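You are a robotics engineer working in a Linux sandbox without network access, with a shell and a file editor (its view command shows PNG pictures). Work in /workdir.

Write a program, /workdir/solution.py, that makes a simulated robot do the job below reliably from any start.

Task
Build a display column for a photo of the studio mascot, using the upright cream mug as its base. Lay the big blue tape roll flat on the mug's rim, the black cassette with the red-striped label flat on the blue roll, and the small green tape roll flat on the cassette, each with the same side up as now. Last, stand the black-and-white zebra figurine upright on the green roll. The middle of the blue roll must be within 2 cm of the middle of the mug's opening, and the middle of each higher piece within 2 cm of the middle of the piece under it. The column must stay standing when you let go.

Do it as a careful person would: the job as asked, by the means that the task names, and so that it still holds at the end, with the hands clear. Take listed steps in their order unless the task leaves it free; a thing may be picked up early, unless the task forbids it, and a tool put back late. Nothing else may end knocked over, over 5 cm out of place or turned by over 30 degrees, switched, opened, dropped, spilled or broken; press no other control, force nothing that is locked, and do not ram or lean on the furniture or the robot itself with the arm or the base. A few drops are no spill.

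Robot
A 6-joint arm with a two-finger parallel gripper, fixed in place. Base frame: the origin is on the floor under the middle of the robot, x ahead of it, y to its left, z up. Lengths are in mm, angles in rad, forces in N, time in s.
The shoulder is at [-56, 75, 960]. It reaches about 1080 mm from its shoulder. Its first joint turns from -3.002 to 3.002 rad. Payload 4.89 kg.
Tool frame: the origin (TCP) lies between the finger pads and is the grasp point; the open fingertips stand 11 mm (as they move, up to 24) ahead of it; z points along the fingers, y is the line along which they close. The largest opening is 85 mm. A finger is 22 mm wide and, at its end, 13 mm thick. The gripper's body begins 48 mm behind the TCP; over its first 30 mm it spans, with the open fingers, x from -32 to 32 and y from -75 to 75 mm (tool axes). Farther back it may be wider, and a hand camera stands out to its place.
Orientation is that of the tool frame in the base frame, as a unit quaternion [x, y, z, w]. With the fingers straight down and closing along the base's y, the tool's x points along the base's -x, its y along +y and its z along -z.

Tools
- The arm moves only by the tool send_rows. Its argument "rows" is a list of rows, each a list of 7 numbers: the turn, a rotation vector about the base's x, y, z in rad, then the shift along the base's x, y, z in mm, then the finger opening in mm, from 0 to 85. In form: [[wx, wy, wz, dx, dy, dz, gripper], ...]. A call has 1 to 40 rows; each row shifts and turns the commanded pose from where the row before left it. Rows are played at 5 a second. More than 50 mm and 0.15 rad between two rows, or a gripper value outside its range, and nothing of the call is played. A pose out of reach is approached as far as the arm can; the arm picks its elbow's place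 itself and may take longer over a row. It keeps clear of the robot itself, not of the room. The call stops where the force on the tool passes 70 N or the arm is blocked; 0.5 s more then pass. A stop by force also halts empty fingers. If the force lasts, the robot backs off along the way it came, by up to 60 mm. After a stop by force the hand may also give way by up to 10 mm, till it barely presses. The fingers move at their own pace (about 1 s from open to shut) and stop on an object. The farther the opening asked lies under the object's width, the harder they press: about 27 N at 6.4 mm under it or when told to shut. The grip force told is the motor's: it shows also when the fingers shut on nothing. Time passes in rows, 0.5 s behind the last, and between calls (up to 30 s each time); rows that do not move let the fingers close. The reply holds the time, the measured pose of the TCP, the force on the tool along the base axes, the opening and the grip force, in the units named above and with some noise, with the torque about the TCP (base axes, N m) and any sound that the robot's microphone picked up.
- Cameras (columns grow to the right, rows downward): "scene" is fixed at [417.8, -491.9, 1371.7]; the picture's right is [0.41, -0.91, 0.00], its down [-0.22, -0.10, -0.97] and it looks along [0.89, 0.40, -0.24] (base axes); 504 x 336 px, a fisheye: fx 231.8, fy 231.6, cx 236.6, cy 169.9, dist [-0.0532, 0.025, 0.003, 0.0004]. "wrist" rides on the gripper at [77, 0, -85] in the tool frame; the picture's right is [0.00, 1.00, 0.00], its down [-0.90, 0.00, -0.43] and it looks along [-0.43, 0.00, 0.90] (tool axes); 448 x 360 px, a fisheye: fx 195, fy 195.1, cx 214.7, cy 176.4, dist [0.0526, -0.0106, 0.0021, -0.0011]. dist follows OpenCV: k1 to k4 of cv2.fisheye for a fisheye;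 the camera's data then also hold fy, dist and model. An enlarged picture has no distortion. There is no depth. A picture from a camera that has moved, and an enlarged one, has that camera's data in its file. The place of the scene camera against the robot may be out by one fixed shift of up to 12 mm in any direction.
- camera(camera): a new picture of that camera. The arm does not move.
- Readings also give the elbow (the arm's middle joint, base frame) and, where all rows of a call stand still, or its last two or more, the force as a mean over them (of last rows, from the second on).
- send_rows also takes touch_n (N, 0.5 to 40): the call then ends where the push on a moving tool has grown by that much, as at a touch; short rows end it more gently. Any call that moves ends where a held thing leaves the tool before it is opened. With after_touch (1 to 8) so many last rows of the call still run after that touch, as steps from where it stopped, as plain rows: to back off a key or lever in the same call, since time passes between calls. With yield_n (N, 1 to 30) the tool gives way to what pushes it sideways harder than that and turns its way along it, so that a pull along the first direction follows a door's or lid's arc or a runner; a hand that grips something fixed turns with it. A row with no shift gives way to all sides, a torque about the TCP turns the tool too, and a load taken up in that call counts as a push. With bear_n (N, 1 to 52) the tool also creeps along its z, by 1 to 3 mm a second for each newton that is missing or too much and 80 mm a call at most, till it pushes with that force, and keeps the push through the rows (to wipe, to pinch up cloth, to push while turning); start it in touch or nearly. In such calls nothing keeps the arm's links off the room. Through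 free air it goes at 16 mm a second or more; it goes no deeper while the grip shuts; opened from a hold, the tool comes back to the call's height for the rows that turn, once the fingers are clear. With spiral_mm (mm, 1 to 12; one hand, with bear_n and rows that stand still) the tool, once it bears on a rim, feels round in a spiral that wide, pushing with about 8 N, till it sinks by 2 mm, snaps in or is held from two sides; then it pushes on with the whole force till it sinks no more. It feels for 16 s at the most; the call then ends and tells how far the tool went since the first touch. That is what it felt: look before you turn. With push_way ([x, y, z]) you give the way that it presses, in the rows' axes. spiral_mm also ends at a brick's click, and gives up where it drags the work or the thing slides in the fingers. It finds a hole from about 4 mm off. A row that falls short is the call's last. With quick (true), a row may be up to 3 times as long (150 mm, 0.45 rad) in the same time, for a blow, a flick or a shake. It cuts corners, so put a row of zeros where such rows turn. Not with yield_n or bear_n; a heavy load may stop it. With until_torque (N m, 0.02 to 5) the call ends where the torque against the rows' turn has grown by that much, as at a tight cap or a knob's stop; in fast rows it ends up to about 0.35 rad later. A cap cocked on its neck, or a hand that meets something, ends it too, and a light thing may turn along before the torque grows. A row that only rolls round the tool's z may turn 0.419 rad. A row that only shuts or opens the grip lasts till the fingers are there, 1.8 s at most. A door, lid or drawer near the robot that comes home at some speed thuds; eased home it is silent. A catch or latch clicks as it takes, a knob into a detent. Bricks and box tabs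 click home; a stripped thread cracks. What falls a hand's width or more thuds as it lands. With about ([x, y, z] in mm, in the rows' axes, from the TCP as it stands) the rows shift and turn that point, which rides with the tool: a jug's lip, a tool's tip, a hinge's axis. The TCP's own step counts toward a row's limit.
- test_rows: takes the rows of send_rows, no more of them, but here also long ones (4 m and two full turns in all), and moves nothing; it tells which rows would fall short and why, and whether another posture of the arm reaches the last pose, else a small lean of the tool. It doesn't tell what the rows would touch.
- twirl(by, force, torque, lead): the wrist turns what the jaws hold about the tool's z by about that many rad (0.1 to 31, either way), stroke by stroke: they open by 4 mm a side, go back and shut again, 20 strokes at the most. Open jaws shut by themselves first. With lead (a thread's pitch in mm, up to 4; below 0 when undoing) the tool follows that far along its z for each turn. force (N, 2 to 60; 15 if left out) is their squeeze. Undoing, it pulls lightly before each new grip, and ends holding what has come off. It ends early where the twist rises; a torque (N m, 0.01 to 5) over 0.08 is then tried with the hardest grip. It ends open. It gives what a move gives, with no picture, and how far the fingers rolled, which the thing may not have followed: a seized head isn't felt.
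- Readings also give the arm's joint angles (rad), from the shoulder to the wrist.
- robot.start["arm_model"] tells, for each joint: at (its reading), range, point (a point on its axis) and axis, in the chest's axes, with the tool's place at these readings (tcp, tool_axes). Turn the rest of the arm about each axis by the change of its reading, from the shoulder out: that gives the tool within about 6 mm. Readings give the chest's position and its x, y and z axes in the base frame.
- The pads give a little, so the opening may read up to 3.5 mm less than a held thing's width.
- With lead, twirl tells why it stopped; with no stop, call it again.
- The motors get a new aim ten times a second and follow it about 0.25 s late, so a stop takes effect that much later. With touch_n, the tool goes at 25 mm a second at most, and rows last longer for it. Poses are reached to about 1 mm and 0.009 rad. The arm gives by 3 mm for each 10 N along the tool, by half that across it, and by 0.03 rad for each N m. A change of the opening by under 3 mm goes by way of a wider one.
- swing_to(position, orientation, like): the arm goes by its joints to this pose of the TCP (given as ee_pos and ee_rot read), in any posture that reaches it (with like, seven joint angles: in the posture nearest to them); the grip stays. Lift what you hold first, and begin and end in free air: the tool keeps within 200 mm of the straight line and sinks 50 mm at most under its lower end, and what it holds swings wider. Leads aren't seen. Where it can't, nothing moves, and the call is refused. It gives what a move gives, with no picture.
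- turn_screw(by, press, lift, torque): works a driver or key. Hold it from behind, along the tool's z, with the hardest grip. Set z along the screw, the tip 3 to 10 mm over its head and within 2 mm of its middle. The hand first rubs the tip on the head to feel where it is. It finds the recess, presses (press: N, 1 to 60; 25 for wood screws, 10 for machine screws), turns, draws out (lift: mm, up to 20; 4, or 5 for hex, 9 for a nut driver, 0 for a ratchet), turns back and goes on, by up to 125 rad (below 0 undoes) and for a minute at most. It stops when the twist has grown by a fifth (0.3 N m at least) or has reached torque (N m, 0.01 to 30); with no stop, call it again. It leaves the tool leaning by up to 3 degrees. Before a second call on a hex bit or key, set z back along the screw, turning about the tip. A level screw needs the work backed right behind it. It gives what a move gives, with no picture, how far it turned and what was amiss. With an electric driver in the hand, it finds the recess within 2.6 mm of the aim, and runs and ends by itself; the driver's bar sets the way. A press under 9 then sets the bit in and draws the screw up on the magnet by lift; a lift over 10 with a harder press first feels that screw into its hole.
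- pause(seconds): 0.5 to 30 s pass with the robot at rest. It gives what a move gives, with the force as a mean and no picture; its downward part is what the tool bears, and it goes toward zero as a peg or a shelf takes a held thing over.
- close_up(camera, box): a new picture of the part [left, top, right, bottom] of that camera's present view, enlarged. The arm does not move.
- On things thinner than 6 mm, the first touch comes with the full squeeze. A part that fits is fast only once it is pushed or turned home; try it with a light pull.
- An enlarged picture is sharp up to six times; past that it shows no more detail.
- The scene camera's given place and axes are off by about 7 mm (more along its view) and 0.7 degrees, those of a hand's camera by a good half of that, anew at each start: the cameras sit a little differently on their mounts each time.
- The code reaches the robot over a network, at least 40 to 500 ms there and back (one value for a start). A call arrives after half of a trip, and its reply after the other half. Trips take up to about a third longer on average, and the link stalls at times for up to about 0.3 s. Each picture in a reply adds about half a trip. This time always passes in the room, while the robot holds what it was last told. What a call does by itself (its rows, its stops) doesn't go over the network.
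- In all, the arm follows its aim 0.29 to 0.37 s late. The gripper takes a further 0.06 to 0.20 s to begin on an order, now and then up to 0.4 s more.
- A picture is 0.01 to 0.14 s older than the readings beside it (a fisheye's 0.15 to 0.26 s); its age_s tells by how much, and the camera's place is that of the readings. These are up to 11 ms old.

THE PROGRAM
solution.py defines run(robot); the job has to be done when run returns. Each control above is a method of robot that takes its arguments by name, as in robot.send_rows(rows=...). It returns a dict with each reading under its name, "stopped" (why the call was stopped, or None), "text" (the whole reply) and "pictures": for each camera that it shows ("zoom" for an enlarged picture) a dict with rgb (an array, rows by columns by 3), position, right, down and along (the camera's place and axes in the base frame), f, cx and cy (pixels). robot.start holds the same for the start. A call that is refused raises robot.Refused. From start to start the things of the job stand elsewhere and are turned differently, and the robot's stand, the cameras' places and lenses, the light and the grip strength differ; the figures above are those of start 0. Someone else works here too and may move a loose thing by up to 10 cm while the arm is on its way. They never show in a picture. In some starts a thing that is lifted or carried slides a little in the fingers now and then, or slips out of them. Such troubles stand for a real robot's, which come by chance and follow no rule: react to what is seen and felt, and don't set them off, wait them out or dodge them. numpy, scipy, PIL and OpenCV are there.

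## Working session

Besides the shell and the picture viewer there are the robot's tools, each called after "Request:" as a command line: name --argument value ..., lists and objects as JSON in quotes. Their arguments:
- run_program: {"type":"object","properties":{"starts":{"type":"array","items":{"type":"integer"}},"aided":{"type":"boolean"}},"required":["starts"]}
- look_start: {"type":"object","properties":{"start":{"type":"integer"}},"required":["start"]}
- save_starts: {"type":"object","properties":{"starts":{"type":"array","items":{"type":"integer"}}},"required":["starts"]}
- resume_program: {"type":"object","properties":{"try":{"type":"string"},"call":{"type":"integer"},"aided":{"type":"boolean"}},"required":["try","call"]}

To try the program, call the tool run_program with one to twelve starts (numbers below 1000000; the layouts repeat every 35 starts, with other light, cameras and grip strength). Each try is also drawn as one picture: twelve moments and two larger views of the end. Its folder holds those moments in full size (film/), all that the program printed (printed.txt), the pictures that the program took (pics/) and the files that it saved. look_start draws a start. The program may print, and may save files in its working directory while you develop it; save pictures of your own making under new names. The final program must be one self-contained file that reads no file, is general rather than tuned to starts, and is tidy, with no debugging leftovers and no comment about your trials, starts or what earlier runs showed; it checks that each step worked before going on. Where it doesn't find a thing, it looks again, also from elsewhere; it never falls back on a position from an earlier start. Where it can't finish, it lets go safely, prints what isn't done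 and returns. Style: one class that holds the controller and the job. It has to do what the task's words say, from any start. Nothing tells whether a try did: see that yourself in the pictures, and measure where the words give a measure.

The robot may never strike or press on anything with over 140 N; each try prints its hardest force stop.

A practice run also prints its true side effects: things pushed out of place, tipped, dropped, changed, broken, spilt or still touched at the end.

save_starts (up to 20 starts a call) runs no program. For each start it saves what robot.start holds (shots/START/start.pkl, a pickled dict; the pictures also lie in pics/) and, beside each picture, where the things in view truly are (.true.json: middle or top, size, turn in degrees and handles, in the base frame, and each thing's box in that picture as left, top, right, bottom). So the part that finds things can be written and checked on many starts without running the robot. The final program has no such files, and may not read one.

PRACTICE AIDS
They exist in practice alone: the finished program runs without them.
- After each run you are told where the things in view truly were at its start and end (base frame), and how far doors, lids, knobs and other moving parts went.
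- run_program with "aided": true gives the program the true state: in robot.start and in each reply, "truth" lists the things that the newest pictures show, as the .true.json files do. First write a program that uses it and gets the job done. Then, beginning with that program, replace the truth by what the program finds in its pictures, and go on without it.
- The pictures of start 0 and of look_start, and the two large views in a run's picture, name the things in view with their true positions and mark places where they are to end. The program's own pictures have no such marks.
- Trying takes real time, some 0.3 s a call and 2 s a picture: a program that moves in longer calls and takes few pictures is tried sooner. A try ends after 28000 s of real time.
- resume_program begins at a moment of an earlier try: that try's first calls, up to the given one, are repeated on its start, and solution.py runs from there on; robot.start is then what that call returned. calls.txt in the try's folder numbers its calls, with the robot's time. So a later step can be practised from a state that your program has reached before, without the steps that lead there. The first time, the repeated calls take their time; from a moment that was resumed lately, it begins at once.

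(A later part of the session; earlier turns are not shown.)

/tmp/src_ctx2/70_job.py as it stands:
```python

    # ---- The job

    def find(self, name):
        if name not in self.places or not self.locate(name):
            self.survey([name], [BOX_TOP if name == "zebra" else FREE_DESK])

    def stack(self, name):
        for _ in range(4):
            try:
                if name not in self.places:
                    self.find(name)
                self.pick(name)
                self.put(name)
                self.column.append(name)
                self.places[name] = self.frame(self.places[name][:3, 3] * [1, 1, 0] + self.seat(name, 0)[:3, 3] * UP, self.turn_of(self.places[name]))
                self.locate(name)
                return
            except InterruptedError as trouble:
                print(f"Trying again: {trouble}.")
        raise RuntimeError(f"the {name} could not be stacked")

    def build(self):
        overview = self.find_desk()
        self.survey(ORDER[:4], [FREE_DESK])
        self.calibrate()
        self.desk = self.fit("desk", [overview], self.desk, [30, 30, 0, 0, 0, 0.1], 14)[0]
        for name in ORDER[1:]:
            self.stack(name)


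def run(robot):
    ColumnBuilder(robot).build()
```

```bash
cd /workdir; cat src/50_finding.py src/55_looking.py
```

```text
    # ---- Finding things

    def showing(self, marks, picture, poses):
        """Which of a thing's marks face the camera, for each of its poses."""
        eyes = np.einsum("...i,...ij", self.eye(picture)[:3, 3] - poses[..., :3, 3], poses[..., :3, :3])
        first, second = (eyes @ marks[:, k].T - np.sum(marks[:, k] * marks[:, 0], -1) for k in (3, 4))
        grazing = 0.25 * np.linalg.norm(eyes - marks[:, 0].mean(0), axis=-1, keepdims=True) * ~marks[:, 4].any(-1)
        return (first > grazing) != (second > 0)

    def hidden(self, eye, points, without, by_held=True):
        """Which points lie behind the furniture, another thing or what the hand holds."""
        obstacles = self.obstacles(without) if self.desk is not None else []
        if by_held and self.held and self.held[0] not in without:
            obstacles += self.prisms(SOLIDS[self.held[0]], self.tool() @ self.held[1])
        rays = points[:, None] + np.linspace(0.17, 1, 40)[:, None] ** 2 * (eye - points)[:, None]
        return self.gap(rays, 0, obstacles, 1) < 0

    def score(self, marks, picture, poses, span):
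        """For each pose, how well the colours span mm to either side of the marks agree with them; 1 at best."""
        marks = marks[self.showing(marks, picture, poses[::len(poses) // 200 + 1]).any(0)]
        points = np.concatenate([marks[:, 0] - span * marks[:, 2], marks[:, 0] + span * marks[:, 2]])
        points = np.float32(np.insert(points, 3, 1, axis=1))
        to_camera = np.linalg.inv(self.eye(picture))
        distance = np.median(np.linalg.norm(self.apply(to_camera, self.apply(poses[len(poses) // 2], marks[:, 0])), axis=1))
        blur = np.clip(0.4 * span * picture["f"] / distance, 0.3, 8)
        image = np.dstack([np.log(cv2.GaussianBlur(picture["colour"], (0, 0), blur)), picture["clear"]])
        scores = []
        for some in np.array_split(poses, len(poses) // 1500 + 1):
            seen = (np.float32(to_camera @ some)[:, :3].reshape(-1, 4) @ points.T).reshape(len(some), 3, -1)
            inside, outside = np.split(self.sample(image, self.lens(picture, seen.swapaxes(1, 2))), 2, axis=1)
            showing = self.showing(marks, picture, some)
            clear = showing & (inside[..., 3] + outside[..., 3] > 1.99)
            contrast = np.clip(np.einsum("nmk,mk->nm", (inside - outside)[..., :3], np.float32(marks[:, 5])), -0.7, 0.7)
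            scores.append(np.sum(contrast * clear, 1) / (0.35 * (showing.sum(1) + clear.sum(1)) + 1))
        return np.concatenate(scores)

    def trace(self, name, picture, pose, reach):
        """Looks for each mark's edge within reach mm of where the pose puts it. Returns the marks that have one,
        the rays to their edges in the camera's frame, the size of a pixel there, and how many marks are in view."""
        eye = self.eye(picture)
        marks = self.marks[name][self.showing(self.marks[name], picture, pose)]
        under = self.column[:self.column.index(name)] if name in self.column else ()
        marks = marks[~self.hidden(eye[:3, 3], self.apply(pose, marks[:, 0]), (name, "desk", *under))]
        if name == "zebra":
            rays = marks[:, :1] + np.linspace(0, 0.5, 30)[:, None] * (np.linalg.solve(pose, eye)[:3, 3] - marks[:, :1])
            depth = np.linalg.norm(rays[:, :, None] - ZEBRA_BALLS[:, :3], axis=-1) / ZEBRA_BALLS[:, 3]
            marks = marks[np.all(depth > 0.85, axis=(1, 2))]
        if not len(marks):
            return marks, np.zeros((0, 3)), np.zeros(0), 0
        to_camera = np.linalg.inv(eye) @ pose
        points = self.apply(to_camera, marks[:, 0])
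        along, out = marks[:, 1] @ to_camera[:3, :3].T, marks[:, 2] @ to_camera[:3, :3].T
        across = np.cross(points, along)
        across *= (np.sign(np.sum(across * out, 1)) / np.linalg.norm(across, axis=1))[:, None]
        pixel = np.linalg.norm(points, axis=1) / picture["f"]
        step = max(0.5 * np.median(pixel), 0.2)
        count = int(reach / step) + 2
        offsets = np.arange(-count - 5, count + 6) * step
        spots = (points[:, None, None] + offsets[:, None, None] * across[:, None, None]
                 + np.linspace(-5, 5, 5)[:, None] * step * along[:, None, None])
        pixels = self.lens(picture, spots)
        clear = self.sample(picture["clear"], pixels).min(2)[:, 5:-5] > 0.99
        colour = self.sample(picture["colour"], pixels).mean(2)
        change = gaussian_filter1d(colour, 2, axis=1, order=1) / (gaussian_filter1d(colour, 5, axis=1) + 1)
        slope = -6 * np.einsum("nmk,nk->nm", change, marks[:, 5])[:, 5:-5]
        peaks = (slope[:, 1:-1] > np.maximum(slope[:, :-2], slope[:, 2:])) & clear[:, 1:-1]
        worth = np.minimum(slope[:, 1:-1], 0.8) * peaks * (1 - 0.5 * (offsets[6:-6] / offsets[6]) ** 2)
        best = worth.argmax(1)
        before, peak, after = (slope[np.arange(len(marks)), best + k] for k in range(3))
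        offset = offsets[6 + best] + 0.5 * step * (after - before) / np.maximum(2 * peak - before - after, 1e-6)
        found = worth.max(1) > 0.13
        return marks[found], (points + offset[:, None] * across)[found], pixel[found], np.sum(clear[:, count] | found)

    def fit(self, name, pictures, pose, freedom, reach=5, calibrate=False):
        """Moves a pose, by about freedom at most, until the marks lie on their edges. Returns it, the share of
        the marks in view that do, and their number. With calibrate, the camera's seat is fitted too."""
        pictures = [self.masked(name, picture) for picture in pictures]
        spread = np.concatenate([freedom, MOUNT_SPREAD * calibrate])
        free = spread > 0
        values = np.concatenate([np.zeros(6), self.mount_error])
        pivot = self.tool() if self.held and self.held[0] == name else self.frame(pose[:3, 3])

        def moved():
            return pivot @ self.nudge(values[:6]) @ np.linalg.solve(pivot, pose)

        def misses(scaled):
            values[free] = scaled * spread[free]
            result = []
            for picture, (marks, rays, pixel, _) in zip(pictures, traces):
                to_camera = np.linalg.inv(self.eye(picture, values[6:])) @ moved()
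                normals = np.cross(rays, marks[:, 1] @ to_camera[:3, :3].T)
                miss = np.sum(self.apply(to_camera, marks[:, 0]) * normals, 1) / np.linalg.norm(normals, axis=1)
                result.append(miss / np.maximum(pixel, 0.9))
            return np.concatenate(result)

        def residuals(scaled, tolerance):
            miss = misses(scaled)
            return np.concatenate([miss / (1 + (miss / tolerance) ** 2) ** 0.375, 0.7 * scaled])

        for share in (1, 0.6, 0.35):
            traces = [self.trace(name, picture, moved(), reach * share) for picture in pictures]
            scaled = least_squares(residuals, values[free] / spread[free], args=(2 * share,), max_nfev=30).x
            agree = int(np.sum(np.abs(misses(scaled)) < 1))
            self.mount_error = values[6:].copy()
        return moved(), agree / max(sum(trace[3] for trace in traces), 1), agree

    def search(self, name, picture, poses, span, freedom, tries=3):
        """Fits a thing from the best few of the poses. Returns the best fit."""
        marks, masked = self.marks[name], self.masked(name, picture)
        if len(poses) > 6000:
            poses = poses[self.score(marks[::len(marks) // 28], masked, poses, span).argsort()[-6000:]]
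        scores, ends = self.score(marks, masked, poses, span), marks[::len(marks) // 6, 0]
        fits = []
        for _ in range(tries):
            pose = poses[scores.argmax()]
            fits.append(self.fit(name, [picture], pose, freedom, reach=1.5 * span))
            scores[np.linalg.norm(self.apply(poses, ends) - self.apply(pose, ends), axis=-1).max(1) < 3 * span] = -1
        return max(fits, key=self.merit)

    @staticmethod
    def merit(fit):
        _, share, count = fit
        return share * count ** 0.5

    def sight_askew(self, name, pictures, spot):
        """Looks in pictures from several sides for a piece that leans in any way over a spot on the desk or the column.
        It starts from random poses and breeds the best of them."""
        count, outline, middle = 50000, self.outline(name)[::3], HEIGHT[name] / 2 * UP
        heading, turn, lean = self.random.uniform(0, 1, (3, count))
        sides = [np.eye(4), UPTURNED[name][0]] if name == "cassette" else [np.eye(4)]
        poses = self.hand_pose(spot, 7 * heading, np.pi - 1.6 * lean ** 1.5)
        poses = poses @ self.frame(0 * UP, 7 * turn) @ self.random.choice(sides, count)
        poses = self.shifted(poses, self.random.normal(0, 12, (count, 3)) - poses[:, :3, :3] @ middle)
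        for span in (6, 5, 4, 3, 2):
            if spot[2] < DESK_TOP + 20:
                poses = self.shifted(poses, (DESK_TOP - self.apply(poses, outline)[..., 2].min(1))[:, None] * UP)
            marks = self.marks[name][::3 if len(poses) == count else 1]
            astray = np.linalg.norm((self.apply(poses, [middle])[:, 0] - spot)[:, :2], axis=1) / 60
            scores = np.mean([self.score(marks, picture, poses, span) for picture in pictures], 0) - astray ** 2
            best = poses[scores.argsort()[-200:]]
            poses = best.repeat(20, 0) @ self.nudge(self.random.normal(0, span * LOOSE / [14, 14, 14, 7, 7, 7], (4000, 6)))
        return max((self.fit(name, pictures, pose, LOOSE) for pose in best[-3:]), key=self.merit)

    def tape_end(self, name, picture):
        """Which way a roll's loose end, a small wedge on its rim, points in a picture from above: about 0.3 if
        anticlockwise, as when it lies right side up, about -0.3 if clockwise, and 0 if it is not seen."""
        place, radius = self.places[name], self.radius(name)
        top = np.append(place[:2, 3], self.span(name, place)[1])
        out = self.frame(0 * UP, np.arange(0, 2 * np.pi, 0.25 / radius))[:, :3, 0]
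        pixels = self.project(picture, top + np.arange(radius - 2, radius + 3, 0.125)[:, None, None] * out)
        ray = self.eye(picture)[:3, 3] - top
        if np.hypot(*ray[:2]) > 0.3 * ray[2] or self.sample(picture["clear"], pixels).min() < 0.5:
            return 0
        tint = np.log(gaussian_filter1d(self.sample(picture["colour"], pixels), 1, axis=1)) @ self.marks[name][0, 5]
        ground = np.maximum(tint[-4:].mean(0), np.median(tint[-4:]))
        rim = np.clip((tint - ground) / np.maximum(np.median(tint[:6]) - ground, 0.2), 0.3, 0.7).sum(0) * 0.125 / 0.4
        bulge = rim - median_filter(rim, 100, mode="wrap")
        wedge = np.roll(bulge, 20 - gaussian_filter1d(bulge, 3, mode="wrap").argmax())
        return np.clip(wedge[:16].mean() - wedge[25:41].mean(), -0.35, 0.35) if wedge[20] > 0.35 else 0

    def sight_desk(self, picture, roll):
        """Looks for the desk about the place where the blue roll lies on it."""
        spots = self.grid(np.arange(-400, -20, 14), np.arange(40, 640, 14), [0])
        turns = self.frame(roll * [1, 1, 0], np.radians(np.arange(0, 360, 2.5)))
        poses = (turns[:, None] @ self.frame(spots)).reshape(-1, 4, 4)
        ahead = np.sum((poses[:, :3, 3] - self.base) * poses[:, :3, 0], 1)
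        return self.search("desk", picture, poses[(ahead > 150) & (ahead < 800)], 12, [30, 30, 0, 0, 0, 0.1])

    def sight_roll(self, picture):
        """Looks for the blue roll at the desk's height, anywhere within reach."""
        spots = self.grid(*[np.arange(-1100, 1100, 5)] * 2, [DESK_TOP]) + self.base * [1, 1, 0]
        blue = np.log(picture["colour"]) @ BLUE
        blue = cv2.dilate(np.float32(blue > np.median(blue) + 0.3) * picture["clear"], np.ones((5, 5)))
        band = np.array([[48, 0, 25], [0, 48, 25], [-48, 0, 25], [0, -48, 25]])
        spots = spots[self.sample(blue, self.project(picture, spots.reshape(440, -1, 1, 3) + band)).sum(-1).ravel() > 1.5]
        return self.search("blue roll", picture, self.frame(spots), 4, ON_TABLE) if len(spots) else (None, 0, 0)

    # ---- Looking

    def glare(self, target, eyes):
        """How strongly the lamp shines back from a level face at the target into each eye, from 0 to 1."""
        mirrored = (target - self.apply(self.desk, LAMP)) * [1, 1, -1]
        rays = eyes - target
        angle = np.arccos(rays @ mirrored / np.linalg.norm(rays, axis=-1) / np.linalg.norm(mirrored))
        return np.clip(1.5 - angle / 0.35, 0, 1)

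    def view(self, name, points, distances, earlier, slants=(0, 0.2, 0.4)):
        """Takes the camera to where it sees the points well, and otherwise than from the earlier tool poses.
        A slant is the angle between the fingers and the line of sight. What the hand holds stays level."""
        target, tall = points.mean(0), name == "zebra" or np.ptp(points[:, 2]) > 50
        if self.held:
            headings, slants, distances = self.grid(np.arange(24) * np.pi / 12, [-0.1], np.add(distances, 40)).T
            poses = self.frame(0 * UP, headings) @ np.linalg.inv(self.held[1])
        else:
            tilts = (0, 0.3, 0.6, 0.95) if tall else (0, 0.3, 0.6)
            headings, tilts, slants, distances = self.grid(np.arange(18) * np.pi / 9, tilts, slants, distances).T
            poses = self.hand_pose(0 * UP, headings, tilts)
        rays = np.cos(slants)[:, None] * poses[:, :3, 2] - np.sin(slants)[:, None] * poses[:, :3, 0]
        eyes = target - distances[:, None] * rays
        poses[:, :3, 3] = eyes - poses[:, :3, :3] @ self.mount[:3, 3]
        steep = 0.9 if tall else 0.1
        costs = np.abs(np.arccos(np.clip(-rays[:, 2], -1, 1)) - steep) + 1.5 * self.glare(target, eyes) + distances / 400
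        for pose in earlier:
            costs += 1.5 * np.maximum(poses[:, :3, 1] @ pose[:3, 1], 0) ** 2
        numbers, costs = self.rank(poses[:, None], costs, least=14)
        some = points[::len(points) // 12 + 1]
        costs = costs[:60] + [3 * self.hidden(eye, some, (name, "desk"), False).mean() for eye in eyes[numbers[:60]]]
        arrived = self.go_to_any(poses[numbers[costs.argsort()]]) is not None
        earlier.append(self.tool())
        return arrived

    def around(self, pose, reach, step, turns):
        """A pose shifted over a level square grid and turned about the vertical."""
        steps = np.arange(-(reach // step), reach // step + 1) * step
        x, y, turn = self.grid(steps, steps, turns).T
        return self.frame(pose[:3, 3] + np.stack([x, y, 0 * x], -1), turn) @ self.shifted(pose, -pose[:3, 3])

    def turns(self, name, reach=np.pi):
        """The turns at which to look for a thing, up to reach either way."""
        step = TURN_STEP.get(name, 9)
        return np.arange(-(reach // step), reach // step + 1) * step

    def is_good(self, name, fit):
        pose, share, count = fit
        least_share, least_count = GOOD_FIT[name]
        plain = name == "cassette" and pose[2, 2] < 0.5
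        return share > least_share - 0.12 * self.is_askew(pose) and count > least_count / (1 + plain)

    def sight(self, name, picture, poses, span, freedom, tries=3):
        """Searches for a thing at the poses, and returns a good fit if there is one. The cassette is taken
        to show its plain side only if its label is not seen."""
        sides = [np.eye(4), *UPTURNED[name]] if name == "cassette" else [np.eye(4)]
        line_of_sight = (poses.mean(0) - self.eye(picture))[:3, 3]
        for side in sorted(sides, key=lambda side: line_of_sight @ (poses[0] @ side)[:3, 2] > 0):
            fit = self.search(name, picture, poses @ side, span, freedom, tries)
            if self.is_good(name, fit):
                return fit
        return None

    def observe(self, name, reach=14, freedom=ON_TABLE):
        """Measures a thing from where the hand is, if it lies within reach of where it is thought to be.
        Returns the picture in which it was found."""
        pose = self.places[name]
        picture = self.look_closely(self.apply(pose, self.outline(name, reach)))
        fit = self.sight(name, picture, self.around(pose, reach, 2, self.turns(name, 0.3)), 2, freedom)
        if fit is None:
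            return None
        ray = (pose - self.eye(picture))[:3, 3]
        ray /= np.linalg.norm(ray)
        deeper = (fit[0] - pose)[:3, 3] @ ray
        doubtful = abs(ray[2]) < 0.45 and abs(deeper) < 9  # a view from the side tells the distance badly
        self.places[name] = self.shifted(fit[0], -doubtful * deeper * ray * [1, 1, 0])
        return picture

    def spots(self, area):
        """A close grid of points on an area of the furniture, but for where other furniture stands."""
        xs, ys, height = area
        spots = self.apply(self.desk, self.grid(np.arange(*xs, 4), np.arange(*ys, 4), [height]))
        return spots[self.gap((spots + 25 * UP)[:, None], 0, self.obstacles(ORDER), 20) > 15]

    def scan(self, names, spots):
        """Looks for things at all the spots from where the hand is, a patch at a time.
        Returns the names and the good fits, best first."""
        found, local = [], self.apply(np.linalg.inv(self.desk), spots)
        patches = np.unique((local - local.min(0) + 1) // 240, axis=0, return_inverse=True)[1].ravel()
        for patch in range(patches.max() + 1):
            some = local[patches == patch]
            corners = self.apply(self.desk, self.grid(*zip(some.min(0) - [45, 45, 0], some.max(0) + [45, 45, 90])))
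            picture = self.look_closely(corners)
            for name in names:
                poses = self.desk @ self.frame(some[:, None], self.turns(name)).reshape(-1, 4, 4)
                found.append((name, self.sight(name, picture, poses, 3, ON_TABLE, tries=2)))
        return sorted([item for item in found if item[1]], key=lambda item: -self.merit(item[1]))

    def look_about(self, name):
        """Looks, from where the hand is, for a thing that rests a little way from where it was. Returns its pose."""
        areas = [self.spots(area) for area in (FREE_DESK, BOX_TOP, SHELF_TOP)]
        if name != "mug":
            areas.append(self.around(self.seat(name, 0), 40, 4, [0])[:, :3, 3])
        areas = [spots[np.linalg.norm((spots - self.places[name][:3, 3])[:, :2], axis=1) < 119] for spots in areas]
        fits = [fit for spots in areas if len(spots) for _, fit in self.scan([name], spots)]
        return max(fits, key=self.merit)[0] if fits else None

    def survey(self, names, areas):
        """Yields the names and fits of the things seen to rest on the areas, from one side after another."""
        earlier = []
        for area in areas * 3:
            spots = self.spots(area)
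            if self.view(names[0], spots[::97], (380, 460, 650), earlier, (0.2, 0.35)):
                yield from self.scan(names, spots)

    def covered(self, spots):
        """For each spot on the desk: 1 if something paler than the wood is seen on it, -1 if not, 0 if it is hidden."""
        picture = self.look()
        image = np.dstack([np.log(picture["colour"]) @ np.float32(PALE), picture["clear"] * (picture["rgb"].max(2) < 240)])
        pale, clear = self.sample(image, self.project(picture, spots[:, None] + 5 * UP))[:, 0].T
        seen = (clear > 0.99) & ~self.hidden(self.eye(picture)[:3, 3], spots + 5 * UP, ["desk"])
        return seen * np.sign(pale - np.median(pale[seen] if seen.any() else 0) - 0.55)

    def examine(self, name, spot):
        """Looks from three sides for a piece that lies in any way about a spot. Returns the best fit."""
        pictures, earlier = [], []
        for _ in range(3):
            self.view(name, spot + self.grid((-30, 0, 30), (-30, 0, 30), [15]), (220, 270, 340), earlier)
            pictures.append(self.look_closely(spot + self.grid((-75, 75), (-75, 75), (0, 50))))
        return self.sight_askew(name, pictures, spot)

    def rummage(self, name):
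        """Goes to whatever else lies on the desk, and yields the fits of a piece that has fallen there askew."""
        spots, earlier, votes = self.spots(FREE_DESK), [], []
        for _ in range(4):
            self.view(name, spots[::97], (380, 460), earlier, (0.2, 0.35))
            votes.append(self.covered(spots))
        spots = spots[(np.min(votes, 0) == 0) & (np.max(votes, 0) == 1) | (np.sum(votes, 0) > 1)]
        for _ in range(3):
            distances = np.linalg.norm(spots[:, None] - spots[::7], axis=-1)
            if np.sum(distances < 50, 0).max(initial=0) < 20:
                return
            distances = distances[:, np.sum(distances < 50, 0).argmax()]
            yield self.examine(name, spots[distances < 50].mean(0))
            spots = spots[distances > 80]

    def locate(self, name, views=3):
        """Goes where a thing is well seen and measures it; looks farther afield if it has been moved."""
        earlier = []
        for _ in range(views):
            self.view(name, self.apply(self.places[name], self.outline(name, levels=(1,))), (170, 210, 260, 340), earlier)
            if self.observe(name):
                return True
            pose = self.look_about(name)
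            if pose is not None:
                self.places[name] = pose
                return self.locate(name, views - 1)
        return False

    def guesses(self, name):
        """Yields places where a thing may be, the likeliest first. Each is made when the one before was wrong."""
        place = self.places.get(name)
        if place is not None:
            yield place
            if name != "mug" and np.linalg.norm((place - self.seat(name, 0))[:2, 3]) < 200:
                fit = self.examine(name, self.seat(name, 0)[:3, 3])
                if self.is_good(name, fit):
                    yield fit[0]
        areas = [BOX_TOP, BOX_TOP, SHELF_TOP, FREE_DESK] if name == "zebra" else [FREE_DESK]
        yield from (fit[0] for _, fit in self.survey([name], areas))
        if name != "mug":
            yield from (fit[0] for fit in self.rummage(name) if self.is_good(name, fit))

    def read_side(self, name):
        """Looks at a roll from above, several times over, to tell which side up it lies."""
        votes, earlier = 0, []
        while abs(votes) < 0.4 and len(earlier) < 5 and not self.is_askew(self.places[name]):
            self.view(name, self.apply(self.places[name], self.outline(name)), (170, 210), earlier)
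            picture = self.observe(name)
            votes += self.tape_end(name, picture) if picture else 0
        if votes * self.places[name][2, 2] < -0.25:
            self.places[name] = self.places[name] @ UPTURNED[name][0]

    def find(self, name):
        """Measures a thing where it was last seen, or else searches for it."""
        for self.places[name] in self.guesses(name):
            if self.locate(name):
                if name in ROLLS and name in self.fallen:
                    self.read_side(name)
                return
            del self.places[name]
        raise RuntimeError(f"the {name} was not found")

    def find_things(self):
        """Notes where the things on the desk are, so that the hand keeps clear of them."""
        missing = ORDER[:4]
        for name, (pose, share, _) in self.survey(missing, [FREE_DESK]):
            others = [self.places[other] for other in ORDER[:4] if other not in missing]
            taken = any(np.linalg.norm((pose - other)[:3, 3]) < 45 for other in others)
            if name in missing and (share > 0.8 or not taken):
                self.places[name] = pose
                missing.remove(name)
            if not missing:
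                return
        if ORDER[0] in missing or ORDER[1] in missing:
            raise RuntimeError(f"the {missing[0]} was not found")

    def find_desk(self):
        """Draws the hand back and looks round for the blue roll, then for the desk under it."""
        picture = self.prepare(self.robot.start["pictures"]["wrist"])
        towards = self.tool()[:3, 3] - self.base
        for aside in (0, 0, 0.5, -0.5, 1, -1, 1.6, -1.6, 0):
            roll, share, count = self.sight_roll(picture)
            if share > 0.45 and count > 25:
                towards, aside = roll[:3, 3] - self.base, aside / 4
            heading = np.clip(np.arctan2(towards[1], towards[0]) + aside, -1.8, 1.8)
            goal = self.inverse(self.lookout(heading))[0]
            self.send(self.forward(self.joint_line(self.joints(), goal, 36))[0], settle=3)
            picture = self.look()
            roll, share, count = self.sight_roll(picture)
            if share > 0.45 and count > 25:
                desk, share, count = self.sight_desk(picture, roll[:3, 3])
                if share > 0.6 and count > 34:
                    self.desk = desk
                    return picture
        raise RuntimeError("the desk with the blue roll was not found")

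    def calibrate(self):
        """Finds the camera's true seat from views of the blue roll, near and far and from several sides."""
        name, pictures, earlier = "blue roll", [], []
        views = [((330, 380), (0, 0.1)), ((150, 180), (0.4, 0.5)), ((300, 350), (0.4, 0.5)), ((170, 210), (0, 0.1))]
        for distances, slants in views * 3:
            before = self.places[name]
            self.view(name, self.apply(before, self.outline(name, levels=(1,))), distances, earlier[-3:], slants)
            earlier.append(self.tool())
            picture = self.observe(name, 26, LOOSE)
            if picture:
                pictures.append(picture)
                self.places[name] = self.frame([*self.places[name][:2, 3], DESK_TOP])
            else:
                self.find_things()
            if len(pictures) >= 4:
                self.mount_error = np.zeros(6)
                self.places[name] = self.fit(name, pictures[-4:], self.places[name], ON_TABLE, 14, calibrate=True)[0]
                pose, share, _ = self.fit(name, pictures[-4:], self.places[name], ON_TABLE, calibrate=True)
                if share > 0.8:
                    self.places[name] = pose
                    return
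                self.mount_error = np.zeros(6)
        raise RuntimeError("the hand camera's seat could not be measured")
```

```bash
cd /workdir; cat src/60_handling.py
```

```text
    # ---- Picking up and putting down

    def grasps(self, name):
        """Groups of ways to hold a piece: the width between the pads, tool poses in the piece's frame, their costs."""
        def pinch(width, point, heading, tilt, depth):
            poses = self.hand_pose(point, heading, tilt)
            return self.shifted(poses, (depth - self.tip_length(width))[:, None] * poses[:, :3, 2])

        if name == "zebra":
            heading, tilt, depth = self.grid((0, np.pi), np.arange(0, 0.7, 0.15), [11]).T
            yield 34, pinch(34, [0, 0, 50], heading, tilt, depth), tilt + heading / 3
            heading, tilt, depth = self.grid(np.radians(np.arange(-125, 126, 5)), (1.13, 1.25), (12, 9, 6, 4)).T
            neck = np.outer(1.5 + depth * np.cos(tilt) + 11 * np.sin(tilt), UP)
            under_nose = np.maximum(np.abs(heading) - 1.2, 0) * (1 + 2 * np.cos(tilt))
            yield 44, pinch(44, neck, heading, tilt, depth), np.abs(np.abs(heading) - 1.2) + under_nose + 20 / depth
            return
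        all_round = np.arange(36) * np.pi / 18
        width, lowest, choices = {
            "blue roll": (19, 4, (all_round, (0, 0.12, 0.55, 0.68), [0], (-47.3, 47.3))),
            "cassette": (64, 1.8, ((0, np.pi), np.arange(-0.3, 0.91, 0.1), (-24, -12, 0, 12, 24), [0])),
            "green roll": (62, 1.8, (all_round, np.arange(0, 0.91, 0.1), [0], [0])),
        }[name]
        heading, tilt, ahead, aside = self.grid(*choices).T
        tips = np.stack([ahead + 10 * np.sin(tilt), aside, lowest + 11 * np.abs(np.sin(tilt))], -1)
        tips = self.apply(self.frame(0 * UP, heading), tips[:, None])[:, 0]
        poses = pinch(width, tips, heading, tilt, 0 * tilt)
        if self.is_upturned(name, self.places[name]):
            yield width, UPTURNED[name][0] @ poses, np.abs(tilt - 0.7) + 2.5 * ((tilt < 0.54) | (ahead > ahead.min()))
        else:
            yield width, poses, (4 if name == "blue roll" else 1.2) * np.abs(tilt) + np.abs(ahead) / 15

    def backed(self, poses, *lengths):
        """For each tool pose, those that lie the lengths back along the fingers."""
        return poses[..., None, :, :] @ self.frame(-np.outer(lengths, UP))

    def withdrawn(self, poses, *lengths):
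        """Like backed, but a flat hand draws back almost level, so that it does not lift what overhangs the fingers."""
        back = -poses[..., None, :3, 2].copy()
        back[..., 2] *= np.where(back[..., 2] < 0.55, 0.25, 1)
        return self.shifted(self.backed(poses, *np.zeros(len(lengths))), np.reshape(lengths, (-1, 1)) * back)

    def sunk(self, name, poses, height):
        """Where tool poses go as the fingers open over a surface at a height. At the zebra a flat hand sinks nearly
        to it, so that the fingers pass under the nose even if the zebra has slid in them."""
        lowest = self.apply(poses, np.concatenate(self.hand_parts(58)[:2]))[..., 2].min(-1)
        sink = (name == "zebra") * (poses[..., 2, 2] > -0.55) * (lowest - height - 3).clip(0, 15)
        return self.shifted(poses, -sink[..., None] * UP)

    def above(self, name, poses):
        """Where a piece waits before it is lowered: higher up, and a little farther from the shelf."""
        return self.shifted(poses, self.desk[:3, :3] @ [-12, 0, HOVER[name]])

    def beneath(self, height):
        """The furniture and the things that reach no higher than a height."""
        tops = {name: box[-1] for name, box in FURNITURE.items()}
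        tops.update({name: self.span(name, pose)[1] for name, pose in self.places.items()})
        return [name for name, top in tops.items() if top < height + 3]

    def plan_grasp(self, name):
        """The grasps that are open as things stand, best first: cost, grasp, width and the opening to come with."""
        place, plans = self.places[name], []
        under = [] if self.is_askew(place) else self.beneath(self.span(name, place)[0])
        for (width, grasps, costs), spare in itertools.product(self.grasps(name), (24, 12)):
            ways = np.concatenate([self.backed(place @ grasps, 65), self.withdrawn(place @ grasps, 46, 23, 0)], 1)
            ways = np.concatenate([ways, self.shifted(ways[:, ::3], 12 * UP)], 1)
            costs = costs + self.glare(place[:3, 3], (ways[:, 0] @ self.mount)[:, :3, 3]) + 30 / spare
            opening = min(width + spare, 85)
            numbers, costs = self.rank(ways, costs, opening, (name, *under))
            plans += [(cost, grasps[number], width, opening) for number, cost in zip(numbers, costs)]
        plans.sort(key=lambda plan: plan[0])
        if plans and not self.is_upturned(name, place):
            plans = sorted(self.with_putting(name, plans[:200]), key=lambda plan: plan[0])
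        return plans

    def with_putting(self, name, plans):
        """Adds to the plans' costs how tight it will be to set the piece on the column with their grasps."""
        seats = self.seat(name, np.arange(12) * np.pi / 6)
        tools = (seats @ np.array([plan[1] for plan in plans])[:, None]).reshape(-1, 4, 4)
        numbers, costs = self.rank_puts(name, tools, plans[0][2], seats[0, 2, 3])
        tightness = np.full(len(plans), 6.0)
        np.minimum.at(tightness, numbers // len(seats), costs - costs.min(initial=6))
        return [(cost + more, *rest) for (cost, *rest), more in zip(plans, tightness)]

    def clearings(self, name):
        """Shifts that take a piece along the desk to where there is room to grip it, best first."""
        rim = self.apply(self.places[name], self.outline(name, levels=(0,)))
        middle, others = rim.mean(0), self.obstacles((name, "desk"))
        spots = self.apply(self.desk, self.grid(np.arange(70, 280, 20), np.arange(-600, -60, 20), [middle[2]]))
        paths = np.concatenate([rim + share * (spots - middle)[:, None] for share in np.linspace(0, 1, 20)], 1)
        free = self.gap(paths, 0, others, 9) > self.gap(rim[None], 0, others, 5)[0] - 1
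        room = self.gap(spots[:, None] + np.outer((0, 80, 160), UP), 0, others, self.radius(name) + 60)
        costs = 0.12 * np.linalg.norm(spots - middle, axis=1) - room
        return (spots - middle)[free][costs[free].argsort()]

    def hooks(self, name):
        """Tool poses at which the shut fingertips hook into a roll or bear on the cassette's face, and their costs."""
        place, parts = self.places[name], self.hand_parts(0)
        if name == "cassette":
            spots, depth, tilts = self.grid((-32, 0, 32), (-12, 12), [4.4]), 0, np.arange(0, 61, 5)
        else:
            spots, depth, tilts = np.array([[0, 0, HEIGHT[name] / 2]]), 5, np.arange(4, 69, 4)
        spots = self.apply(place, spots) + (HEIGHT[name] / 2 / max(abs(place[2, 2]), 0.5) - depth) * UP
        heading, tilt, spin = self.grid(np.arange(24) * np.pi / 12, np.radians(tilts), np.arange(16) * np.pi / 8).T
        hooks = self.hand_pose(0 * UP, heading, tilt) @ self.frame(0 * UP, spin)
        tips = self.apply(hooks, [[0, 0, self.tip_length(0) - 4]])[:, 0]
        tips[:, 2] = self.apply(hooks, np.concatenate(parts[:4]))[..., 2].min(1)
        hooks = self.shifted(hooks, self.random.choice(spots, len(hooks)) - tips)
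        beside = self.gap(self.apply(hooks, np.concatenate(parts[4:10])[::3]), 0, self.prisms(SOLIDS[name], place), 5)
        costs = 0.5 * tilt + 0.2 * (5 - beside) + self.random.uniform(0, 0.2, len(hooks))
        return hooks[beside > -1], costs[beside > -1]

    def plan_pull(self, name):
        """Ways to draw a piece out, best first, and the wrist's posture for them."""
        hooks, costs = self.hooks(name)
        back = -hooks[:, :3, 2]
        back[back[:, 2] < 0.9] *= [1.2, 1.2, 0.15]
        entries = np.stack([self.shifted(hooks, far * back + 8 * UP) for far in (60, 30, 3)] + [hooks], 1)

        @functools.cache
        def enterable(least, posture):
            return self.rank(entries, costs, 0, (name, "desk"), least, posture)[0][:400]

        for shift, (least, posture) in itertools.product(self.clearings(name)[:32:4], ((10, 1), (4, -1), (4, 1))):
            numbers = enterable(least, posture)
            steps = [self.shifted(hooks[numbers], step) for step in (shift / 3, shift * 2 / 3, shift, shift + 15 * UP)]
            ways = np.concatenate([entries[numbers], np.stack(steps, 1)], 1)
            best = self.rank(ways, costs[numbers], 0, (name, "desk"), least, posture)[0]
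            if len(best):
                return ways[best], posture
        return entries[:0], 1

    def pull_out(self, name):
        """Draws a piece out of a place where it cannot be gripped well. Returns whether there was a way to."""
        before = self.places[name]
        ways, posture = self.plan_pull(name)
        self.set_grip(0)
        number = self.go_to_any(ways[:, 0], posture)
        if number is None:
            return False
        if not self.observe(name) or self.apart(name, before, self.places[name]) > 8:
            raise InterruptedError(f"the {name} was not where it had been seen")
        entry, *inward, hook, _, _, end, _ = self.shifted(ways[number], (self.places[name] - before)[:3, 3])
        if any(self.slide(pose, step=4, touch_n=4) for pose in inward):
            self.send([*self.line(self.tool(), inward[0], 4), *self.line(inward[0], entry, 4)])
            raise InterruptedError(f"the hand met something on its way to the {name}")
        if name == "cassette":
            self.slide(self.shifted(hook, -4 * UP), step=0.6, touch_n=2.5)
            self.slide(self.shifted(self.tool(), (end - hook)[:3, 3]), step=4, bear_n=4, push_way=[0, 0, -1])
        else:
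            self.slide(hook, step=1.5, touch_n=2.5)
            self.slide(self.shifted(self.tool(), (end - hook)[:3, 3]), step=4, touch_n=8)
        self.places[name] = self.landing(name, self.shifted(self.places[name], (self.tool() - hook)[:3, 3] * [1, 1, 0]))
        self.slide(self.shifted(self.tool(), 12 * UP), step=4, touch_n=8)
        return True

    def approach(self, name):
        """Brings the open fingers up to a piece. Returns the grasp and the width for which they stand ready."""
        for attempt in range(5):
            self.mind_mug()
            before, plans = self.places[name], self.plan_grasp(name)
            awkward = not plans or attempt == 0 and (self.is_askew(before) or name != "cassette" and plans[0][0] > 4)
            low = name != "zebra" and abs(before[2, 2]) > 0.6 and self.span(name, before)[0] < DESK_TOP + 8
            if awkward and low and self.pull_out(name):
                self.find(name)
                continue
            number = self.go_to_any([self.backed(before @ plan[1], 65)[0] for plan in plans[:8]])
            if number is None:
                distance = np.linalg.norm(before[:3, 3] - self.base)
                if distance > REACH:
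                    raise RuntimeError(f"the {name} is out of the arm's reach, {distance:.0f} mm from the shoulder")
                raise InterruptedError(f"there is no room to get at the {name}")
            _, grasp, width, opening = plans[number]
            self.set_grip(opening)
            if not self.observe(name):
                self.find(name)
            elif self.apart(name, before, self.places[name]) < 7:
                return grasp, width
        raise InterruptedError(f"the {name} could not be measured from close by")

    def pick(self, name):
        """Grips a piece and lifts it clear."""
        grasp, width = self.approach(name)
        self.mind_mug()
        before, entry = self.places[name], self.tool()
        near, ready = self.withdrawn(before @ grasp, 46, 4)
        stopped = self.slide(near, step=8) or self.slide(ready, step=4, touch_n=5)
        if stopped or not self.observe(name) or self.apart(name, before, self.places[name]) > 7 or not self.take(
                name, grasp, width):
            self.send([*self.line(self.tool(), near, 6), *self.line(near, entry, 6)])
            raise InterruptedError(f"the {name} was not between the fingers")

    def take(self, name, grasp, width):
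        """Shuts the fingers on a piece that is between them and lifts it. Returns whether they have met it."""
        opening = self.grip
        self.slide(self.places[name] @ grasp, step=3, exact=True)
        self.set_grip(width + 7)
        self.set_grip(0)
        self.width = self.reading["opening"]
        if abs(self.width - width) > 7:
            self.set_grip(opening)
            return False
        self.held = name, np.linalg.inv(self.tool()) @ self.places.pop(name)
        self.lift_clear()
        self.check_hold()
        return True

    def holds_upturned(self):
        """Whether the hand has come at the held piece from its underside."""
        return self.held[0] != "zebra" and self.held[1][2, 2] > 0

    def check_hold(self):
        """Measures how the piece sits in the fingers now. Returns whether it is known."""
        name, offset = self.held
        if name == "cassette" and self.holds_upturned():
            return True  # its plain side mirrors the desk, and shows no edges to measure
        pose = self.tool() @ offset
        picture = self.look_closely(self.apply(pose, self.outline(name, 12)))
        fit = self.fit(name, [picture], pose, IN_HAND, 3)
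        for doubtful, spread in ((0.76 if name == "zebra" else 0.88, SMALL_SLIDE), (0.72, LARGE_SLIDE)):
            if fit[1] < doubtful:
                slides = self.nudge(self.random.normal(0, spread, (int(4000 * spread[0]), 6)))
                slides = slides[slides[:, :3, 3] @ self.tool()[2, :3] < 0.6 * spread[0]]
                other = self.search(name, picture, self.tool() @ slides @ offset, 2, IN_HAND, tries=6)
                if self.merit(other) > 1.17 * self.merit(fit):
                    fit = self.fit(name, [picture], other[0], IN_HAND, 3)
        pose, share, count = fit
        if share < 0.62 or count < 18:
            return False
        self.held = name, np.linalg.inv(self.tool()) @ pose
        return True

    def rank_puts(self, name, tools, width, height):
        """Ranks tool poses at which to set a piece down at a height: come from above, let go, draw back."""
        leaving = self.withdrawn(self.sunk(name, tools, height), 5, 30, 60)
        ways = np.concatenate([self.above(name, tools)[:, None], tools[:, None], leaving], 1)
        return self.rank(ways, np.zeros(len(ways)), min(width + 14, 85), (name, *self.beneath(height)))

    def plan_put(self, seats):
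        """The numbers of the seats on which the held piece can be set down, best first."""
        name, offset = self.held
        return self.rank_puts(name, seats @ np.linalg.inv(offset), self.width, self.span(name, seats[0])[0])[0]

    def carry_beside(self, seats):
        """Carries the held piece low over the desk to near the best of the seats, but well inside the desk's edges,
        so that it would not fall far if it slipped."""
        name, offset = self.held
        for pose in self.above(name, seats[self.plan_put(seats)[:1]]) @ np.linalg.inv(offset):
            far, heading, rise = *self.grid(np.arange(100, 320, 20), np.arange(24) * np.pi / 12).T, (pose - self.tool())[2, 3]
            high = self.frame(far[:, None] * self.frame(0 * UP, heading)[:, :3, 0]) @ pose
            ways = np.stack([self.shifted(high, -rise * UP), self.shifted(high, 12 * UP)], 1)
            x, y, _ = self.apply(np.linalg.inv(self.desk), (high @ offset)[:, :3, 3]).T
            outside = np.max([130 - x, y + 130, FREE_DESK[1][0] + 50 - y, 0 * x], 0)
            costs = outside / 30 + far / 120 + np.linalg.norm((ways[:, 0] - self.tool())[:, :3, 3], axis=1) / 200
            self.go_to_any(ways[self.rank(ways, costs, least=20)[0], 0] if rise > 30 else [])

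    def hover(self, seats):
        """Takes the held piece to just above the best of the seats. Returns that seat, if there is room at any."""
        seats = seats[self.plan_put(seats)]
        poses = self.above(self.held[0], seats) @ np.linalg.inv(self.held[1])
        rise = (poses[:1] - self.tool())[:, 2, 3] + 12
        raised = self.frame(np.outer(rise[rise > 30], UP)) @ self.tool()
        self.go_to_any(raised[self.rank(raised[:, None], 0 * rise, least=20)[0]])
        number = self.go_to_any(poses)
        return None if number is None else seats[number]

    def lower(self, seat, leeway):
        """Sets the held piece on a seat by touch and opens the fingers. If it does not rest there within leeway mm,
        lifts it again. Returns whether it has let go."""
        name = self.held[0]
        if not len(self.plan_put(seat[None])):
            return False
        pose = seat @ np.linalg.inv(self.held[1])
        self.slide(self.above(name, pose), step=8)
        touched = (self.slide(self.shifted(pose, 4 * UP), step=4, exact=True, touch_n=3)
                   or self.slide(self.shifted(self.tool(), -(7.5 + leeway) * UP), step=0.6, touch_n=2.5, settle=0))
        self.check_hold()
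        rest = self.tool() @ self.held[1]
        miss, lean = (rest - seat)[:3, 3], rest[:2, :3] @ seat[2, :3]
        misses = np.hypot(*miss[:2]), 0.7 * abs(miss[2]), 44 * np.hypot(*lean)
        if not touched or max(misses) > leeway:
            self.slide(self.shifted(self.tool(), HOVER[name] * UP), step=5)
            return False
        self.held, self.places[name] = None, seat
        self.set_grip(min(self.reading["opening"] + 5, 85))
        self.slide(self.sunk(name, self.tool(), self.span(name, seat)[0]), step=3)
        self.set_grip(min(self.width + 14, 85))
        return True

    def draw_back(self):
        self.send(self.line(self.tool(), self.withdrawn(self.tool(), 60)[0], 6))

    def seat(self, name, turn):
        """Where a piece belongs on the column, at a turn. The zebra's head is ahead of its foot."""
        under = ORDER[ORDER.index(name) - 1]
        top = self.places[under][:3, 3] + HEIGHT[under] * UP
        return self.frame(top, turn) @ self.frame([-5 * (name == "zebra"), 0, 0])

    def put(self):
        """Sets the held piece on top of the column."""
        name, turns, bare = self.held[0], np.arange(36) * np.pi / 18, len(self.column) == 1
        self.carry_beside(self.seat(name, turns))
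        for attempt in range(4):
            if (attempt or bare and not self.column_stayed()) and not self.check_column():
                raise InterruptedError("the column has lost a piece")
            seat = self.hover(self.seat(name, turns)) if self.check_hold() else None
            if seat is None:
                break
            stayed = self.column_stayed(if_hidden=bare) or attempt % 2
            if stayed and self.check_hold() and self.lower(seat, 0.65 * TOLERANCE[name]):
                return self.draw_back()
        self.set_aside()
        raise InterruptedError(f"held like that, the {name} could not be set on the {self.column[-1]}")

    def free_seats(self, name, room):
        """Level poses on the desk, with so much room around the piece, at up to thirty spots near the hand."""
        radius = self.radius(name)
        spots = self.apply(self.desk, self.grid(np.arange(radius + 14, 230, 20), np.arange(-600, -64, 20), [DESK_TOP]))
        spots = spots[self.gap((spots + 20 * UP)[:, None], 0, self.obstacles(["desk"]), 200) > radius + room]
        far = np.linalg.norm(spots - self.tool()[:3, 3], axis=1) + self.random.uniform(0, 200, len(spots))
        return self.frame(spots[far.argsort()[:30], None], np.arange(12) * np.pi / 6).reshape(-1, 4, 4)

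    def set_aside(self):
        """Sets the held piece on a free part of the desk: flat if it can, and else just as it hangs."""
        name = self.held[0]
        for room, leeway in ((55, 10), (35, 10), (15, 10), (15, 45), (5, 45)):
            hanging = self.tool() @ self.held[1]
            if leeway > 10:
                lie = self.shifted(hanging, -hanging[:3, 3] * [1, 1, 0] - self.span(name, hanging)[0] * UP)
            else:
                lie = UPTURNED[name][0] if self.is_upturned(name, hanging) else np.eye(4)
            seats = self.free_seats(name, room) @ lie
            seat = self.hover(seats) if len(seats) else None
            if seat is not None:
                self.check_hold()
                if self.lower(seat, leeway):
                    return self.draw_back()
        raise RuntimeError(f"the {name} could not be set down on the desk")

    def turn_over(self):
        """Stands an upturned piece on its edge and takes it again from its top side. The fingers swing over it,
        but from the blue roll, whose wall they pinch, they draw back and come anew."""
        name, offset = self.held
        if name in ROLLS:
            offset = offset @ self.frame(0 * UP, np.arctan2(-offset[1, 0], offset[1, 1]))
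            self.held = name, offset
        below = np.linalg.inv(offset)
        over = np.diag([1, 1, -1, 1]) @ self.shifted(below, -HEIGHT[name] * UP) @ np.diag([-1, 1, 1, 1])
        swing = np.array([below, *self.line(below, over, 110)])
        end, half = np.sign(below[0, 2]), self.outline(name)[:, 0].max()
        possible = abs(below[0, 2]) > 0.25 and (name == "blue roll" or half + end * below[0, 3] < 38)
        for room in (60, 30, 5) if possible else ():
            seats = self.free_seats(name, room) @ self.nudge(np.array([0, 0, half, 0, end * np.pi / 2, 0]))
            ways = seats[:, None] @ swing
            ways = np.concatenate([self.above(name, ways[:, :1]), ways, self.backed(ways[:, -1], 65)], 1)
            rolling_off = np.abs(seats[:, :3, 1] @ self.desk[:3, 0]) * (name in ROLLS)
            numbers = self.rank(ways, rolling_off, min(self.width + 14, 85), (name, "desk"), 8)[0]
            number = self.go_to_any(ways[numbers, 0])
            if number is None or not self.check_hold() or not self.lower(seats[numbers[number]], 6):
                continue
            if name == "blue roll":
                self.draw_back()
                return self.pick(name)
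            self.send(self.line(self.tool(), self.places[name] @ over, 12))
            if self.observe(name) and self.take(name, over, self.width):
                return None
            self.draw_back()
            raise InterruptedError(f"the {name} did not stay on its edge")
        self.set_aside()
        raise InterruptedError(f"held like that, the {name} could not be turned over")
```

```bash
cd /workdir; cat src/70_job.py
```

```text
    # ---- The job

    def off_seat(self, name):
        """How far a piece is from where and how it belongs on the column."""
        place = self.places[name]
        return self.apart(name, place, self.seat(name, self.turn_of(place)))

    def is_on_column(self, name):
        return np.linalg.norm((self.places[name] - self.seat(name, 0))[:3, 3]) < 70

    def column_stayed(self, if_hidden=False):
        """Whether the column is seen, from where the hand is, to stand where it was last measured."""
        for name in reversed(self.column):
            before = self.places[name]
            picture = self.look_closely(self.apply(before, self.outline(name, 14)))
            place, share, count = self.fit(name, [picture], before, ON_TABLE)
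            if share > 0.6 and count > 11:
                ray = (before - self.eye(picture))[:3, 3]
                return np.linalg.norm(np.cross((place - before)[:3, 3], ray)) < 5 * np.linalg.norm(ray)
        return if_hidden

    def mind_mug(self):
        """Breaks off if the bare mug is seen, from where the hand is, to stand somewhere else than before."""
        if len(self.column) == 1 and not self.is_on_column(ORDER[1]):
            seen = self.look_about("mug")
            if seen is not None and self.apart("mug", self.places["mug"], seen) > 12:
                self.lift_clear()
                raise InterruptedError("the mug has been moved")

    def check_column(self):
        """Goes and measures the column, from its top down to the first piece that has not moved, and strikes off
        the pieces that are out of place. Returns whether all that was stacked is still there."""
        stacked = self.column[1:]
        for name in reversed(stacked):
            before = self.places[name]
            if not self.locate(name):
                del self.places[name]
                self.fallen.add(name)
            elif self.apart(name, before, self.places[name]) < 3:
                break
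            elif name == stacked[0]:
                self.places["mug"] = self.shifted(self.places["mug"], (self.places[name] - before)[:3, 3] * [1, 1, 0])
        self.column[1:] = itertools.takewhile(lambda name: name in self.places and self.off_seat(name) < 14, stacked)
        if len(self.column) == 1:
            self.find("mug")
        return self.column[1:] == stacked

    def take_stock(self):
        """Measures the piece that is due, which may have fallen anywhere, and the column unless that lies on it."""
        if not self.held and self.column != ORDER:
            name = ORDER[len(self.column)]
            self.find(name)
            if self.is_on_column(name):
                return
        self.check_column()

    def stack(self, name):
        """Gets the next piece onto the column, from wherever it is."""
        if self.held and self.held[0] != name:
            self.set_aside()
        if not self.held:
            self.find(name)
            if self.off_seat(name) > TOLERANCE[name]:
                self.pick(name)
        if self.held:
            if self.holds_upturned():
                self.turn_over()
            self.put()
            self.find(name)
        if self.off_seat(name) > TOLERANCE[name]:
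            raise InterruptedError(f"the {name} is {self.off_seat(name):.0f} mm off its seat")
        self.column.append(name)

    def build(self):
        overview = self.find_desk()
        self.find_things()
        self.calibrate()
        self.desk = self.fit("desk", [overview], self.desk, [30, 30, 0, 0, 0, 0.1], 14)[0]
        self.stack_all()

    def stack_all(self):
        """Stacks piece after piece. After any trouble it looks at the column and goes on from what it sees."""
        for _ in range(14):
            try:
                self.take_stock()
                for name in ORDER[len(self.column):]:
                    self.stack(name)
                if self.check_column():
                    return
            except InterruptedError as trouble:
                print(f"Trying again: {trouble}.")
        raise RuntimeError("too many things went wrong")

    def stand_clear(self):
        """Puts down what the hand may still hold and draws it back."""
        if self.held:
            self.set_aside()
        if self.desk is not None:
            heading = self.turn_of(self.desk)
            self.go_to_any([self.lookout(heading + aside) for aside in (0, 0.4, -0.4)])

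    def work(self):
        for step in (self.build, self.stand_clear):
            try:
                step()
            except (RuntimeError, InterruptedError, self.robot.Refused) as trouble:
                print(f"Stopped: {trouble}.")
        missing = ORDER[len(self.column):]
        print(f"Not done: {', '.join(missing)} not on the column." if missing else "The column stands.")


def run(robot):
    ColumnBuilder(robot).work()
```

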